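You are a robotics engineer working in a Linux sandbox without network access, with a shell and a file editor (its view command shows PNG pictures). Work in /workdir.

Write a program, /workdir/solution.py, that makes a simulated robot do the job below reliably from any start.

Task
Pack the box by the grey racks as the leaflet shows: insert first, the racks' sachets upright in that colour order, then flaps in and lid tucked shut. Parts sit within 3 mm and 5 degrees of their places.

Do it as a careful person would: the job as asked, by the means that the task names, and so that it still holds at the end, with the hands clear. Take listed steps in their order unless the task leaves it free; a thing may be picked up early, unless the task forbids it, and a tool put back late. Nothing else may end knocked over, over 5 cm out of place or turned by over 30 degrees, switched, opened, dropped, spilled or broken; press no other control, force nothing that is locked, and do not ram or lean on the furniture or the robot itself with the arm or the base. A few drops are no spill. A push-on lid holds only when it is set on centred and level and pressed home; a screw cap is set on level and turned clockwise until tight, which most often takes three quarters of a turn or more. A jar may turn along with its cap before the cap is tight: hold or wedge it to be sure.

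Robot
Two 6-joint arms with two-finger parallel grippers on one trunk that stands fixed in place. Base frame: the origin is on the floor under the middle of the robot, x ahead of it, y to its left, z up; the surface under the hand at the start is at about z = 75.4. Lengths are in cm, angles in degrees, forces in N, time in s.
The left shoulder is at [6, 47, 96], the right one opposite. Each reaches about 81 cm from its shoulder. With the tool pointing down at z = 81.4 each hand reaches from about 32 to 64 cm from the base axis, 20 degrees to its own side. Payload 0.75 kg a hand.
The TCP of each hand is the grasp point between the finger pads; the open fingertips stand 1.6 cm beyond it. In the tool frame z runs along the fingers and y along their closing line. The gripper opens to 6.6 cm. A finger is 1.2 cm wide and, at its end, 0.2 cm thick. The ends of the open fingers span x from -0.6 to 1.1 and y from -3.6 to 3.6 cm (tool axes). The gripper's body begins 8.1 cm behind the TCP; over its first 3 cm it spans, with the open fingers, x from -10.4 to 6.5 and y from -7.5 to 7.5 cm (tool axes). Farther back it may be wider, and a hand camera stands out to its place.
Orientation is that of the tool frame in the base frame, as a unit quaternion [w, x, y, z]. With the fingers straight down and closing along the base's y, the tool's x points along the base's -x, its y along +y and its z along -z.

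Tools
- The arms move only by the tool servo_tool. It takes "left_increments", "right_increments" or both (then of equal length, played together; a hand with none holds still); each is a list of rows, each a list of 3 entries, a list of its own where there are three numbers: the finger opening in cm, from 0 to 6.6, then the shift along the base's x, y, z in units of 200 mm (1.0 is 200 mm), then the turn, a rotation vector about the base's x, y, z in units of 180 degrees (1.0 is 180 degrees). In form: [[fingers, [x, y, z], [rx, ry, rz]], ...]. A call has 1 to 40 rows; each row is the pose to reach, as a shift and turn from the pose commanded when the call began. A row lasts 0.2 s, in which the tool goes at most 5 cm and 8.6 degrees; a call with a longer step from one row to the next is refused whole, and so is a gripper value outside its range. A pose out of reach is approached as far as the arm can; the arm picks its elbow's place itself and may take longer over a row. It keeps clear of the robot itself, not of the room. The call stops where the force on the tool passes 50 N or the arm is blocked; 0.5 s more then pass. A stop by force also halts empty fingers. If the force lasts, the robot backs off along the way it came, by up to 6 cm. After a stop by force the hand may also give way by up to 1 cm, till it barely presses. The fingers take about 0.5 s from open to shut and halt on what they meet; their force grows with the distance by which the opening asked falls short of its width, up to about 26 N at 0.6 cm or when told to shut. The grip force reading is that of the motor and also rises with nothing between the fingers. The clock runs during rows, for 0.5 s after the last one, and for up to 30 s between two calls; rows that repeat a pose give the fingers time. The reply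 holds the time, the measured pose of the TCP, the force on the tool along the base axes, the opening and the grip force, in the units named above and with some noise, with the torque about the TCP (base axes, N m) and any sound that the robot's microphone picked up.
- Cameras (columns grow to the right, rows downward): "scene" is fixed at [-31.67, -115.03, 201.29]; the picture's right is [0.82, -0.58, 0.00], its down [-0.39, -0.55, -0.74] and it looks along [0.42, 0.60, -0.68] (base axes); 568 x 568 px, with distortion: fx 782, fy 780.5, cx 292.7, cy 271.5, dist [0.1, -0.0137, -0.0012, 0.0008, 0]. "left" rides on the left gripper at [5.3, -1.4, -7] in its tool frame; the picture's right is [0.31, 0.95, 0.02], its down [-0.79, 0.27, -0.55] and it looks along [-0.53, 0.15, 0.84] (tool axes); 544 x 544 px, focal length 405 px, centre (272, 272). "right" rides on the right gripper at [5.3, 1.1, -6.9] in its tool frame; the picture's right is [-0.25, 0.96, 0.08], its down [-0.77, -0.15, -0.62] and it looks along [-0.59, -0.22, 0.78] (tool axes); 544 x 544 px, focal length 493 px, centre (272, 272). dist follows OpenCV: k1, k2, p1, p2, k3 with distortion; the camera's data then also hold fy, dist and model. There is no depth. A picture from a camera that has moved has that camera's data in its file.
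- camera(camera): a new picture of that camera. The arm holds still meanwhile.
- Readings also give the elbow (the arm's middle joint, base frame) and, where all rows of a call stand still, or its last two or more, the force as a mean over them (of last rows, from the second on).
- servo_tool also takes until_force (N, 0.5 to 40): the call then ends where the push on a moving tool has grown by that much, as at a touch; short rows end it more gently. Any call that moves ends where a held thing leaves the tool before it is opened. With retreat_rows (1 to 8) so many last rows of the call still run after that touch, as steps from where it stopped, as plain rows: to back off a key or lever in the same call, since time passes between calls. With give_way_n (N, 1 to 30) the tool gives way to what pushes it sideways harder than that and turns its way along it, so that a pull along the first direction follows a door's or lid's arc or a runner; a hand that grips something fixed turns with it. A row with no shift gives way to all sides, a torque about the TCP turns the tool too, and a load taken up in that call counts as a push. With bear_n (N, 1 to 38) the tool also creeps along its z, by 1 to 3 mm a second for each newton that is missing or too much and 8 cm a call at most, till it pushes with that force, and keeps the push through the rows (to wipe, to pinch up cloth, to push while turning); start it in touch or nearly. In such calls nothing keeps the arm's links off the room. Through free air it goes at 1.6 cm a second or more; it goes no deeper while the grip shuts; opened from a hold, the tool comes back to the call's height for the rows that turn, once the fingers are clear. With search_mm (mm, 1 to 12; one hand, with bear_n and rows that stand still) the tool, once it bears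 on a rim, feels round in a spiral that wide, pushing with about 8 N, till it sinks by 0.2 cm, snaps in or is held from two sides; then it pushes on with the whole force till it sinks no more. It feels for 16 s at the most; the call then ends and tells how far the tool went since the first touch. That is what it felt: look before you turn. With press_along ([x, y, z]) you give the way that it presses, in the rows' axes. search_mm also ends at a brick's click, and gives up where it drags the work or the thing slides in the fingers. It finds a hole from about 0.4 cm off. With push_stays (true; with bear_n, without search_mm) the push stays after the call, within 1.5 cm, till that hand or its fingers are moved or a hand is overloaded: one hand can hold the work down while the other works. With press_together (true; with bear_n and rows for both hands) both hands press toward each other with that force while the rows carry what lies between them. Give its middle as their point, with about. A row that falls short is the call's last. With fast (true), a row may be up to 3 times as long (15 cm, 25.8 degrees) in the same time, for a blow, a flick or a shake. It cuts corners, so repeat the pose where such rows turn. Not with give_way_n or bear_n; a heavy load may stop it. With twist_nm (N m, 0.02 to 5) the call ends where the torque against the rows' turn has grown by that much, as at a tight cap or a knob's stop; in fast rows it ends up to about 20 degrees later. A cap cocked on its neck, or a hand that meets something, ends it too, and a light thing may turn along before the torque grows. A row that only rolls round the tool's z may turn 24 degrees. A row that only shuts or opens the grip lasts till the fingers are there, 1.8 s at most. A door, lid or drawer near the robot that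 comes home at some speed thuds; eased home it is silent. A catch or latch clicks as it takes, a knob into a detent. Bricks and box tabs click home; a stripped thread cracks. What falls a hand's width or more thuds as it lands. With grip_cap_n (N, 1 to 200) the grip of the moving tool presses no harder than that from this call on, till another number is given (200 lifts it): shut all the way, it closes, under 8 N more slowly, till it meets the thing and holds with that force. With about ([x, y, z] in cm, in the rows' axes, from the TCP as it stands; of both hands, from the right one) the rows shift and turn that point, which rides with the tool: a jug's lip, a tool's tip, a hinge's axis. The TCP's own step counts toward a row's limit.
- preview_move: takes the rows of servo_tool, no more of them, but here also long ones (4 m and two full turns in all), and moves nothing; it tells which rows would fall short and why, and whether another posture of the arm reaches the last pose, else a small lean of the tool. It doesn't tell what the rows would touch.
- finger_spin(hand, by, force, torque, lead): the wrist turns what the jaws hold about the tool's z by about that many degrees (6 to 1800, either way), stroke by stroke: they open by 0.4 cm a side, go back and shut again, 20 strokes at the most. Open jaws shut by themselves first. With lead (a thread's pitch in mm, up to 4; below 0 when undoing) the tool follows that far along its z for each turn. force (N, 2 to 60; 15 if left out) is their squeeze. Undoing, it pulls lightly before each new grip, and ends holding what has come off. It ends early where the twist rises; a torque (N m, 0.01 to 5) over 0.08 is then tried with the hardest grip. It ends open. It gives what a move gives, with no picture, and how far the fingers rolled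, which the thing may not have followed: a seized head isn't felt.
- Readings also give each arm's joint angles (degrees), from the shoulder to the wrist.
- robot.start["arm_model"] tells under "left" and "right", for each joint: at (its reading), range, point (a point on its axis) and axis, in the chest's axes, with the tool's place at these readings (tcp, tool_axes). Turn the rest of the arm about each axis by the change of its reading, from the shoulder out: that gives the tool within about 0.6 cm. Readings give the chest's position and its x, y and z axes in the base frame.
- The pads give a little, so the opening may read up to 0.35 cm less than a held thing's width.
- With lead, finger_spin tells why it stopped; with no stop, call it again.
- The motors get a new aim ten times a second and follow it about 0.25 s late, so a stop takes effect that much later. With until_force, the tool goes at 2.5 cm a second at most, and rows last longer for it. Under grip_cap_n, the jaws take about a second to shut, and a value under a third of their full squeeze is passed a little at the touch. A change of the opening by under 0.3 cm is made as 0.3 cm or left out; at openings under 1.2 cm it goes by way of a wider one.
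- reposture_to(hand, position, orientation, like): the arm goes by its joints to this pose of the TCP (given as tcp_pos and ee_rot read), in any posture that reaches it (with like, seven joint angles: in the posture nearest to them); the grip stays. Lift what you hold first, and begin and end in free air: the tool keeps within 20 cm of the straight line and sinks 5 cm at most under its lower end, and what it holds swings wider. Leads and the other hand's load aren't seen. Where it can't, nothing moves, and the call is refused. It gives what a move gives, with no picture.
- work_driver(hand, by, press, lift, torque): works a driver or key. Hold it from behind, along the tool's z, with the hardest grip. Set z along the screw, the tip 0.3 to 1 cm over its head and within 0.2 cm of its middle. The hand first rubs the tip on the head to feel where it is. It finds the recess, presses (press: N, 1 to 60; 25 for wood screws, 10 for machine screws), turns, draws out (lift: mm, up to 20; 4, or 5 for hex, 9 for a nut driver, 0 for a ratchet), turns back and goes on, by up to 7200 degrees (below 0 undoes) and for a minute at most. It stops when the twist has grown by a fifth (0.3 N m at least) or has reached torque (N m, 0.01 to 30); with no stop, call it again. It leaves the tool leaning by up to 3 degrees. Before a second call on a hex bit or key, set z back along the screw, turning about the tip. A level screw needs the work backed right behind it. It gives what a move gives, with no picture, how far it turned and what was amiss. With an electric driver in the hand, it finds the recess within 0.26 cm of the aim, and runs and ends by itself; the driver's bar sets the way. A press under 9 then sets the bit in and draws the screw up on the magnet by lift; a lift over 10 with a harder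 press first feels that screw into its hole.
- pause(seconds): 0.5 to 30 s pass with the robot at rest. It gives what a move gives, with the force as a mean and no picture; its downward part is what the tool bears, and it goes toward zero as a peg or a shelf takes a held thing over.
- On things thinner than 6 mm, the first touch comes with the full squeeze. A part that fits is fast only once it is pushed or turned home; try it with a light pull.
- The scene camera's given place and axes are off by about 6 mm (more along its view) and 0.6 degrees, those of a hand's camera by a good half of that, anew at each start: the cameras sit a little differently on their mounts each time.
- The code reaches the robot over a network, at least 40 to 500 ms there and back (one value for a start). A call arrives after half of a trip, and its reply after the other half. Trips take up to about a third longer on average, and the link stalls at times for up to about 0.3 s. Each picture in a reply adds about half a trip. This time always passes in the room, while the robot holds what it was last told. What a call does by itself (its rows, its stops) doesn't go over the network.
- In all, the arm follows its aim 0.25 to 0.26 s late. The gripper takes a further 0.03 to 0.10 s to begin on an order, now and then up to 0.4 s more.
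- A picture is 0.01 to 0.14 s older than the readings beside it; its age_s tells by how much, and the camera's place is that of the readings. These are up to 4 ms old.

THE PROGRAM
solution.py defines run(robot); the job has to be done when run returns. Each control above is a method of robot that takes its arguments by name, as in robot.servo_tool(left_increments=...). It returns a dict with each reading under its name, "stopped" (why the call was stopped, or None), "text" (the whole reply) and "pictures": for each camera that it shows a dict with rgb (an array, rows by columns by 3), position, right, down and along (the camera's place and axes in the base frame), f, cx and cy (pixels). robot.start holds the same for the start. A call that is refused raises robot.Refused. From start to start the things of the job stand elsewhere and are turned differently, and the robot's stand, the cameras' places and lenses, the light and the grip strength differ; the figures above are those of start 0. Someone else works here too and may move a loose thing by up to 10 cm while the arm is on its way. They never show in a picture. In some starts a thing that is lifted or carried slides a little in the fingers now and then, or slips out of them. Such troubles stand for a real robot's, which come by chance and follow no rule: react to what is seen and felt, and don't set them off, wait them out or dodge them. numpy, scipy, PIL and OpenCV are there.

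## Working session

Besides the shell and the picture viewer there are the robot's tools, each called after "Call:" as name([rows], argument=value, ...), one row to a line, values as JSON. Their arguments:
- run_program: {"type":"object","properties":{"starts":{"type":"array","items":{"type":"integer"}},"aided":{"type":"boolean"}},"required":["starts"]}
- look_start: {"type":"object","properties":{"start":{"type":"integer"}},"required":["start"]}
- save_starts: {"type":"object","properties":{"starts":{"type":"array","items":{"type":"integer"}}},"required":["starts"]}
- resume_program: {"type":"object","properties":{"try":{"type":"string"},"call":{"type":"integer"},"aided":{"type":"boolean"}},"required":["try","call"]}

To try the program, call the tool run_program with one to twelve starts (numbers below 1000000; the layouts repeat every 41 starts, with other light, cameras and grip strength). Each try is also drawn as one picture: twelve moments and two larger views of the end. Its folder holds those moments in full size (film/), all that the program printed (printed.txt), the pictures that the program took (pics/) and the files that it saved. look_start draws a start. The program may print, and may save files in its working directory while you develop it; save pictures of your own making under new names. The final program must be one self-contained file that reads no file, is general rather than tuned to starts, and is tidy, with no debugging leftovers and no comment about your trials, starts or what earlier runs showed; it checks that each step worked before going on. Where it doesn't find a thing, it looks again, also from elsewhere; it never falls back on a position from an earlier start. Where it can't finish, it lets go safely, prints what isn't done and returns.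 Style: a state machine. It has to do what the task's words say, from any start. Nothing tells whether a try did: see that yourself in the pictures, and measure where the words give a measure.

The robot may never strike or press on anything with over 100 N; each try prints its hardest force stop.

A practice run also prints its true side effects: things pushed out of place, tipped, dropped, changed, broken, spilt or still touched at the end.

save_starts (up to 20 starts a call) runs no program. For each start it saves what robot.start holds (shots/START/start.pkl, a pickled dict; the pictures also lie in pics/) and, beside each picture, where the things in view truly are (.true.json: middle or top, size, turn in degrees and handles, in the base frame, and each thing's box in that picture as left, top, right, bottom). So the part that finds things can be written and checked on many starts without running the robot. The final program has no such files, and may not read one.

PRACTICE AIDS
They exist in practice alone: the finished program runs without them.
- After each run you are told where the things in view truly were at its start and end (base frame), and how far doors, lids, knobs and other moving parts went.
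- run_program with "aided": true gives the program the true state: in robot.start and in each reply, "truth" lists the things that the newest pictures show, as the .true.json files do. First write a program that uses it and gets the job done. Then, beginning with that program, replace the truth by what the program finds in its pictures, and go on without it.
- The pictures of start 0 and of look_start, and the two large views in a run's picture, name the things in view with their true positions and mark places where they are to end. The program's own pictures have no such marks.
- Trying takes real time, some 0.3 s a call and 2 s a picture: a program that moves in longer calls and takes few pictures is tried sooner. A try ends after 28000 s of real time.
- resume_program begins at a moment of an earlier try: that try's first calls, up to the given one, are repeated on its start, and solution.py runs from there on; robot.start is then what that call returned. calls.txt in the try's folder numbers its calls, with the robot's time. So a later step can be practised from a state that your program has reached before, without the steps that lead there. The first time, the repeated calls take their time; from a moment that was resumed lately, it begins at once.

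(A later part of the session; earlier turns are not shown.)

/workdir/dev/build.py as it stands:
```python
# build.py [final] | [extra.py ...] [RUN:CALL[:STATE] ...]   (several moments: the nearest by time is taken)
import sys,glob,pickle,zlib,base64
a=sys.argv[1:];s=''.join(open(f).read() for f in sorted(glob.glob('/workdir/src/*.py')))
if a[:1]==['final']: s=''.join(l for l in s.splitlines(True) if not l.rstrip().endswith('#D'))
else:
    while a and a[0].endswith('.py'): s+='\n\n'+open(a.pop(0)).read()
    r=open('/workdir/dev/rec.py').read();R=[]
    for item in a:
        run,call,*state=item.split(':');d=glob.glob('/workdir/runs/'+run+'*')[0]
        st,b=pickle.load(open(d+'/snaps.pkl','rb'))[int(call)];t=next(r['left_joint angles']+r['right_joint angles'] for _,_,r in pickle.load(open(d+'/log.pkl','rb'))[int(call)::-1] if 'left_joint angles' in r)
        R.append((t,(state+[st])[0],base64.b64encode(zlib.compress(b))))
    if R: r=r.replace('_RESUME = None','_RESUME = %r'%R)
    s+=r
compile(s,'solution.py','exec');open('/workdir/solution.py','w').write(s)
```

```bash
cd /workdir && cat src/60_scene.py
```

```text
# ---------------------------------------------------------------- the scene

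@dataclass
class Sighting:
    """A pose as a camera saw it, so that it gains from all that is learnt of the arm later."""
    hand: str
    joints: np.ndarray
    seen: np.ndarray


@dataclass(eq=False)
class Sachet:
    hand: str
    hue: float
    sighting: Sighting
    rack_slot: int
    colour: str = None
    slot: int = None
    status: str = "racked"        # then "held", "set" and "packed", or "lost"
    offset: tuple = (0.0, 0.0)    # of its top edge from where it belongs, along and across the slot
    retaken: int = 0


OCTAHEDRON = 1.25 * np.vstack([np.eye(3), -np.eye(3)])


class Scene:
    """Knows where everything is, looks at it and takes the hands safely past it."""

    def __init__(self, rig):
        self.rig, self.world = rig, rig.world
        self.racks, self.sachets, self.known = {}, [], set()
        self.leaflet = self.insert_in_box = None
        self.loads = {hand: np.zeros((0, 4)) for hand in HANDS}
        self.farther = 0        # views are varied by this distance after trouble
        self.stage = "empty"    # of the box; then "open", "folded" and "lowered"
        self.angles = {"lid": LID_OPEN, "left": FLAP_OPEN, "right": FLAP_OPEN}
        self.evidence = {part: 1.5 * np.exp(-np.square(OPEN_ANGLES - angle) / 8) for part, angle in self.angles.items()}

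    @property
    def box(self):
        return self.world.thing("box")

    def filled(self):
        return sum(sachet.status in ("set", "packed") for sachet in self.sachets)

    def shape(self, name):
        if name == "insert":
            return INSERT
        if self.stage == "lowered":
            return COVERED_BOX
        parts = hinged_parts(*self.angles.values())
        return box_shape(parts[:1] if self.stage == "folded" else parts, self.stage == "empty", self.filled())

    def in_box(self, T):
        return self.box @ scaled(T, self.world.scale)

    def where(self, sighting, height=0.0):
        """A sighting as an upright pose at this nominal height."""
        T = self.world.unview(sighting, sighting.seen)
        return pose((0, 0, yaw_of(T)), (*T[:2, 3], self.world.table + height * self.world.scale))

    def top_of(self, sachet):
        return self.where(sachet.sighting, RACK_FLOOR + SACHET_HEIGHT)

    def leaflet_foot(self):
        """The leaflet's pose and its own scale, which follows from its standing on the table."""
        eye, T = self.world.camera(self.leaflet)[:3, 3], self.world.unview(self.leaflet, self.leaflet.seen)
        stretch = (eye[2] - self.world.table) / (eye[2] - T[2, 3])
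        return pose((0, 0, yaw_of(T)), eye + stretch * (T[:3, 3] - eye)), stretch * self.world.scale

    # -- what is in the way

    def leaflet_block(self):
        foot, scale = self.leaflet_foot()
        return block(foot @ rot_y(LEAFLET_LEAN), (0, -LEAFLET_Y * scale, 0), (4, LEAFLET_Y * scale, LEAFLET_TOP * scale))

    def part_blocks(self, headroom=0.0):
        """The racks and the parts that stand outside the box, with room above them for the fingers if wanted."""
        blocks = [block(self.where(rack), (-4, -7.8, 0), (4, 7.8, 3)) for rack in self.racks.values()]
        half = 1.3 if headroom else 0.3
        blocks += [block(self.top_of(sachet), (-4.7, -half, -6), (4.7, half, headroom))
                   for sachet in self.sachets if sachet.status == "racked"]
        if "insert" in self.known:
            blocks.append(block(self.world.thing("insert"), (-5, -6.8, 0), (5, 6.8, 2.8 + headroom)))
        return blocks

    def hand_blocks(self, hand):
        return [block(shift(*ball[:3]), (0, 0, 0), (0, 0, 0), ball[3] + 1)
                for ball in placed(self.world.hand(hand), self.balls(hand))]

    def obstacles(self, hand):
        scale, table = self.world.scale, block(shift(z=self.world.table), (0, -90, -9), (90, 90, 0))
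        blocks = self.part_blocks() + self.hand_blocks(OTHER[hand]) + [table]
        if self.leaflet:
            blocks.append(self.leaflet_block())
        if "box" in self.known:
            blocks += [block(self.box, scale * np.array([-5.3, -8.2, 0]), scale * np.array([5.3, 8.2, 8.8])),
                       lid_block(self.box, scale, self.angles["lid"])]
        else:
            blocks.append(block(shift(z=self.world.table), (28, -20, 0), (70, 25, 18)))
        return blocks

    def balls(self, hand):
        return np.vstack([hand_balls(self.rig.arms[hand].width), self.loads[hand]])

    def travel(self, hand, goal, *then, **how):
        """Take a hand to the goal by the clearest of several ways, then straight through further poses."""
        self.rig.bend_wrist(hand)
        here, arm, balls, blocks = self.world.hand(hand), self.rig.arms[hand], self.balls(hand), self.obstacles(hand)
        pitch = -np.degrees(np.arcsin((here[2, 0] + goal[2, 0]) / 2))
        yaw = np.mean([wrap(yaw_of(T) + 50 * SIDE[hand]) for T in (here, goal)]) - 50 * SIDE[hand]
        middle = shift(*(here[:3, 3] + goal[:3, 3]) / 2) @ pointing(yaw, pitch)
        routes = [[middle, goal]]
        for rise, back in itertools.product((0, 4, 9, 15), (0, 6, 12)):
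            top = max(here[2, 3], goal[2, 3]) + rise
            first, half, last = (moved(T, (0, 0, top - T[2, 3])) for T in (here, middle, goal))
            near = min(here[0, 3], goal[0, 3]) - back / 2
            routes += [[first, moved(half, (-back, 0, 0)), last, goal],
                       [first, *(moved(T, (near - T[0, 3], 0, 0)) for T in (first, half, last)), last, goal]]

        def cost(route):
            way = along([here] + route)
            room = clearance(np.array([placed(T, balls) for T in way]), blocks)
            lifted = (route[0][2, 3] - max(here[2, 3], goal[2, 3])).clip(0) * bool(len(self.loads[hand]))
            return lack(room, 1.6).sum() + 0.03 * len(way) + 0.12 * lifted + 10 * lack(min(map(arm.slack_in_reach, way)), 0.7)

        for route in sorted(routes, key=cost)[:4]:
            swept = np.vstack([placed(T, balls) for T in along([here] + route)])
            clear = cost(route) < 50 and clearance(swept, self.hand_blocks(OTHER[hand])) > -1.5
            if clear and self.rig.path(hand, route, 16) is not None:
                if cost(route) > 3: note('  TIGHT travel', hand, float(cost(route)))  #D
                return self.rig.move(hand, *route, *then, **how)
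        raise Trouble(f"the {hand} hand finds no way")

    def park(self, hand):
        y = self.where(self.racks[hand])[1, 3] + SIDE[hand] * 8
        self.travel(hand, shift(25, y, 104) @ pointing(0, 0), opening=None if len(self.loads[hand]) else 6.6)

    # -- looking

    def aimed(self, hand, target, distance, heading, pitch):
        """The tool pose whose camera sees the target between the fingers, along this heading."""
        mount, midline = self.rig.arms[hand].mount, lattice(0.9, 0, np.arange(1.6, -3, -0.1))
        eye, (_, down, ahead) = mount[:3, 3], apply(inv(mount), midline).T
        ray = unit(midline[np.argmax(down > -0.13 * ahead)] - eye)
        x, y, _ = apply(pointing(0, pitch), ray)
        turn = pointing(heading - np.degrees(np.arctan2(y, x)), pitch)
        return shift(*target - apply(turn, eye + distance * ray)) @ turn

    def face(self, hand, target, views, avoid=()):
        """Take the first of the views (distance, heading, pitch) that has room and is within reach."""
        blocks, arm = self.obstacles(hand) + list(avoid), self.rig.arms[hand]
        poses = [self.aimed(hand, target, distance + self.farther, *turns) for distance, *turns in views]
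        costs = [lack(clearance(placed(T, hand_balls(6.6)), blocks), 2) + lack(arm.slack_in_reach(T), 2) + 0.02 * i
                 for i, T in enumerate(poses)]
        for i in np.argsort(costs):
            joints = self.world.joints_for(hand, poses[i], arm.joints) if costs[i] < 2.5 else None
            if joints is not None and abs(joints[Arm.WRIST_BEND]) > 14:
                return self.travel(hand, poses[i], opening=6.6)
        raise Trouble(f"the {hand} hand has no room for a view")

    def look(self, hand):
        return self.past_other_hand(self.rig.look(hand))

    def past_other_hand(self, picture):
        other = OTHER[picture.hand]
        balls = placed(inv(self.world.camera(picture)) @ self.world.hand(other), hand_balls(self.rig.arms[other].width))
        return picture.without(*(ball[:3] + ball[3] * OCTAHEDRON for ball in balls if ball[2] > 2 * ball[3]))

    def follow_hinges(self, picture):
        """Follow the angles of the open lid and flaps over the last few pictures: once pushed, they stay bent back."""
        expected, _, cov = self.world.expect("box", picture)
        fit = fit_shape(picture, self.shape("box"), expected, cov)
        for (part, evidence), outlines in zip(self.evidence.items(), OPEN_PARTS):
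            supports = [edge_support(picture, outline, fit.pose) for outline in outlines]
            if fit.support > 0.55 and supports[evidence.argmax()]:
                evidence[:] = 0.7 * evidence + supports
            if abs(OPEN_ANGLES[evidence.argmax()] - self.angles[part]) > 3:
                self.angles[part] = OPEN_ANGLES[evidence.argmax()]
                if part == 'lid' or self.stage != 'folded': note('  HINGE', part, self.angles[part])  #D

    def spot(self, name, picture, reach=0.0, turn=40):
        """Learn a thing's place from a picture, searching within reach if it has moved. Gives the shape that fits."""
        world, known_box = self.world, name == "box" and name in self.known
        if known_box and self.stage != "lowered":
            self.follow_hinges(picture)
        shape = self.shape(name)
        if known_box and world.measure(name, picture, shape, 0.74 if reach else 0.6):
            return shape
        if known_box and self.stage != "lowered" and world.measure(name, picture, BARE_BOX, 0.74):
            return BARE_BOX
        if not reach:
            return None
        fit, quality = search_shape(picture, shape, world.view(picture, world.thing(name)),
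                                    (reach, reach, 0, 0, 0, turn), PAST_INSERT if name == "insert" else None)
        note('  search', name, float(quality))  #D
        if quality < 0.66:
            return None
        if name not in self.known or not world.measure(name, picture, shape, fit.support - 0.06, (3, 2, 1.2), fit.pose):
            world.put(name, world.unview(picture, fit.pose), 3)
            if name in self.known and not world.measure(name, picture, shape, 0.66, (3, 2, 1.2), fit.pose):
                return None
        return shape

    def locate(self, name, hand, distance=27, heading=0, pitch=-5):
        """Look at the box or the insert until it is where it was expected, in the middle of the picture."""
        height, misses = 7 if name == "box" else 1.5, 0
        for _ in range(6):
            before = self.world.thing(name)
            aside = [(0, 0), (0, 0), (0, 8), (0, -8), (-8, 0), (8, 0)][misses]
            views = itertools.product(distance + 7 * bool(misses) + np.array([0, 4, -3, 8]),
                                      heading - SIDE[hand] * np.array([0, 25, 50]), pitch + np.array([0, 10, 20, 30]))
            self.face(hand, before[:3, 3] + (*aside, height), views)
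            if not self.spot(name, self.look(hand), 12):
                misses += 1
            elif norm(gap(before, self.world.thing(name))[0]) < 2.5 and not misses:
                return self.world.thing(name)
            else:
                misses = 0
        raise Trouble(f"the {name} can't be seen")

    def find_rack(self, hand, guess, slots=range(5)):
        """Look round a guess for a rack with sachets in these slots, until it is seen whole between the fingers."""
        for x, y in ((0, 0), (0, 9), (0, -9), (8, 0), (-7, 0), (7, 10), (7, -10)):
            place, spans = np.array([guess[0] + x, guess[1] + y, self.world.table]), (15, 12, 0, 0, 0, 45)
            self.travel(hand, shift(*place + (-12, 0, 31)) @ pointing(0, -8), opening=6.6)
            for looks in range(4):
                picture = self.look(hand)
                if "box" in self.known:
                    picture.cover(apply(self.world.view(picture, self.box), BARE_BOX.points))
                seen, quality = search_rack(picture, self.world.view(picture, shift(*place)), spans, slots)
                before, place = place, self.where(Sighting(hand, picture.joints, seen))[:3, 3]
                note('  rack', hand, float(quality), place)  #D
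                if quality < 0.55 or norm(place[:2] - guess[:2]) > 22:
                    break
                if looks and quality > 0.68 and norm(place - before) < 1.6:
                    self.racks[hand] = Sighting(hand, picture.joints, seen)
                    return place
                spans = (6, 7, 0, 0, 0, 45)
                self.face(hand, place + (0, 0, 4), itertools.product((34, 38), (0, -SIDE[hand] * 20), (-8, 4, 16)))
        raise Trouble(f"the {hand} rack can't be found")

    def find(self, name, hands, guess):
        """Search for the box or the insert round a guess until two pictures agree."""
        world, turn = self.world, 180 if name == "box" else 90
        for aside, hand in itertools.product(((0, 0), (-6, 0), (6, 0), (0, 8), (0, -8)), hands):
            world.put(name, shift(*guess + (*aside, 0)), 3)
            self.park(OTHER[hand])
            for distance in (36, 30, 33):
                before = world.thing(name)
                views = itertools.product((distance, distance + 5), (0, -SIDE[hand] * 30), (-5, 8, 20))
                self.face(hand, before[:3, 3] + (0, 0, 5 if name == "box" else 1), views)
                if not self.spot(name, self.look(hand), 12, turn):
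                    break
                by, turned = gap(before, world.thing(name))
                if distance != 36 and norm(by) < 2 and abs(wrap(turned[2], 2 * turn)) < 8:
                    self.known.add(name)
                    return hand
        raise Trouble(f"the {name} can't be found")

    def rack_views(self, hand, slots=range(5)):
        """The sachets that one view of a rack after the other shows, at a slant so that their faces are seen."""
        for heading, pitch in ((55, 5), (70, 12), (40, 15)):
            rack = self.where(self.racks[hand])
            views = itertools.product((29, 33), yaw_of(rack) + SIDE[hand] * heading * np.array([-1, -0.7, 1]), [pitch])
            self.face(hand, rack[:3, 3] + (0, 0, 4), views)
            picture, found = self.look(hand), []
            seen, quality = search_rack(picture, self.world.view(picture, rack), (1.8, 1.2, 0, 0, 0, 5), slots)
            note('  rack', hand, float(quality), difference(self.world.view(picture, rack), seen))  #D
            if quality < 0.5:
                continue
            self.racks[hand] = Sighting(hand, picture.joints, seen)
            for slot, out in enumerate((0.5, 0, 0, 0, -0.5)):
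                seat, spans = seen @ rack_seat(slot) @ shift(y=out), (2.7, 1.1 + abs(out), 0, 0, 0, 8)
                T, quality = max((search_sachet(picture, hue, seat, spans) for hue in HUES.values()), key=lambda m: m[1])
                hue, _ = hue_at(picture, apply(T, SACHET_BORDER))
                note('  sachet', hand, slot, float(quality), float(hue)); mark(picture, T)  #D
                if quality > 0.25:
                    found.append(Sachet(hand, hue, Sighting(hand, picture.joints, T), slot))
            yield found

    def find_sachets(self, hand):
        for found in self.rack_views(hand):
            if len(found) == 5:
                return found
        raise Trouble(f"the {hand} rack doesn't show five sachets")

    def find_in_rack(self, wanted):
        """Look over a rack anew, in case it or its sachets have moved. Tells whether the wanted sachet is in it."""
        hand = wanted.hand
        sachets = [s for s in self.sachets if s.hand == hand and s.status == "racked" and s is not wanted] + [wanted]
        slots = [sachet.rack_slot for sachet in sachets]
        with suppress(Trouble):
            self.find_rack(hand, self.where(self.racks[hand])[:3, 3], slots)
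        for found in self.rack_views(hand, slots):
            for sachet in sachets:
                alike = [seen for seen in found if same_colour(seen.hue, sachet.hue)]
                if alike:
                    seen = min(alike, key=lambda seen: abs(seen.rack_slot - sachet.rack_slot))
                    found.remove(seen)
                    sachet.sighting, sachet.rack_slot = seen.sighting, seen.rack_slot
            if alike:
                return True
        return False

    def view_leaflet(self, foot, point, heading, pitch):
        views = [(distance, heading, pitch) for distance in (38, 34, 42)]
        self.face("right", apply(foot, on_leaflet(point * [0.8, 1] - [0, 5])), views)
        return self.look("right")

    def read_leaflet(self):
        """The colour order, from the icons in the corners of the leaflet's steps 3 to 7."""
        icons = np.array([[(1 - step % 4) * LEAFLET_CELL + 1.15, LEAFLET_ROWS[step // 4] - 1] for step in range(2, 7)])
        window, world = lattice(np.arange(-0.9, 1, 0.07), np.arange(-0.9, 1, 0.07), 0)[:, :2], self.world
        guess = shift(*self.where(self.racks["right"])[:3, 3] + (10, -10, 0))
        for aside, heading, pitch in ((0, 0, 35), (5, -10, 40), (-5, 10, 30), (0, -20, 35), (10, 0, 42), (-10, 0, 28)):
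            picture, hues = self.view_leaflet(guess @ shift(y=aside), icons.mean(0), heading, pitch), {}
            fit, quality = search_shape(picture, LEAFLET, world.view(picture, guess), (7, 12, 3, 0, 0, 12), PAST_LEAFLET)
            note('  leaflet', float(quality)); mark(picture, fit.pose, LEAFLET)  #D
            if quality < 0.62:
                continue
            self.leaflet = Sighting("right", picture.joints, fit.pose)
            for looks_left in (3, 2, 1, 0):
                for i, icon in enumerate(icons):
                    points = apply(fit.pose, on_leaflet(icon + window))
                    if fit.support > 0.62 and picture.shows(picture.project(points)).all():
                        hues.setdefault(i, icon_hue(picture, points))
                hidden = [icon for i, icon in enumerate(icons) if i not in hues]
                if not hidden or not looks_left:
                    break
                picture = self.view_leaflet(self.leaflet_foot()[0], hidden[0], heading, pitch)
                expected = world.view(picture, world.unview(self.leaflet, self.leaflet.seen))
                fit, _ = search_shape(picture, LEAFLET, expected, (0, 3, 3, 0, 0, 0), tries=3)
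                note('  leaflet again', float(fit.support)); mark(picture, fit.pose, LEAFLET)  #D
            if not hidden:
                hues = [hues[i] for i in range(5)]
                order = name_colours(hues, 1)
                note('  icons', np.array(hues))  #D
                if all(same_colour(hue, HUES[name]) for hue, name in zip(hues, order)):
                    return order
        raise Trouble("the leaflet can't be read")
```

View /workdir/out/m.png

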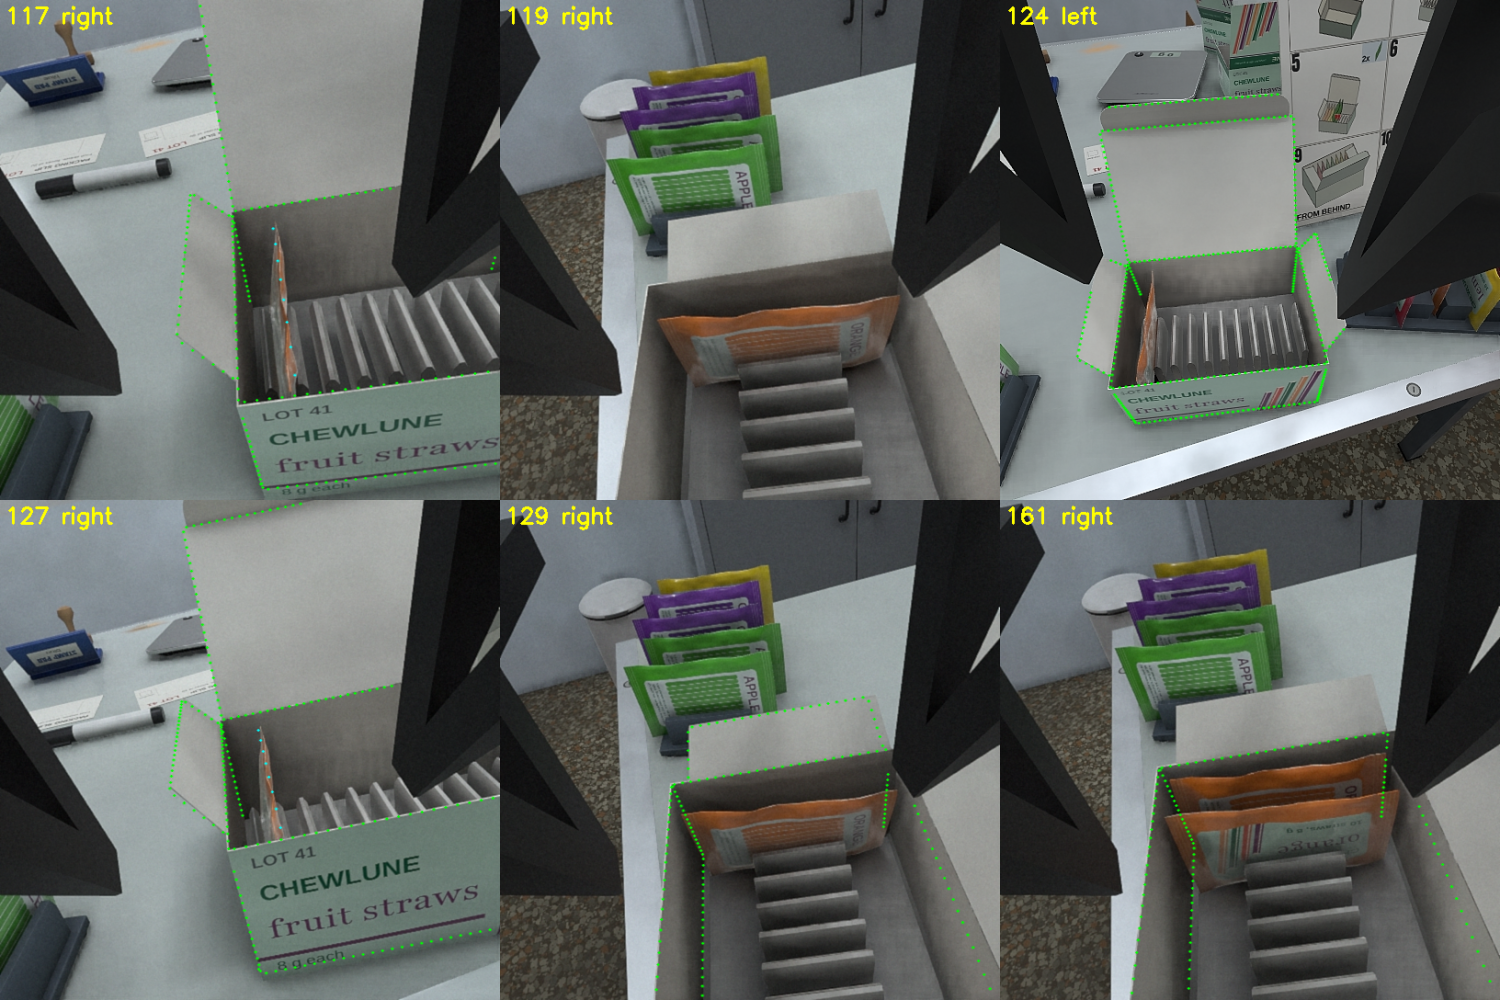

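```bash
cd /workdir && python3 dev/lint.py; python3 dev/build.py && python3 -c "import solution" && wc solution.py
```

```text
[] 2224
  2382  14486 123374 solution.py
```

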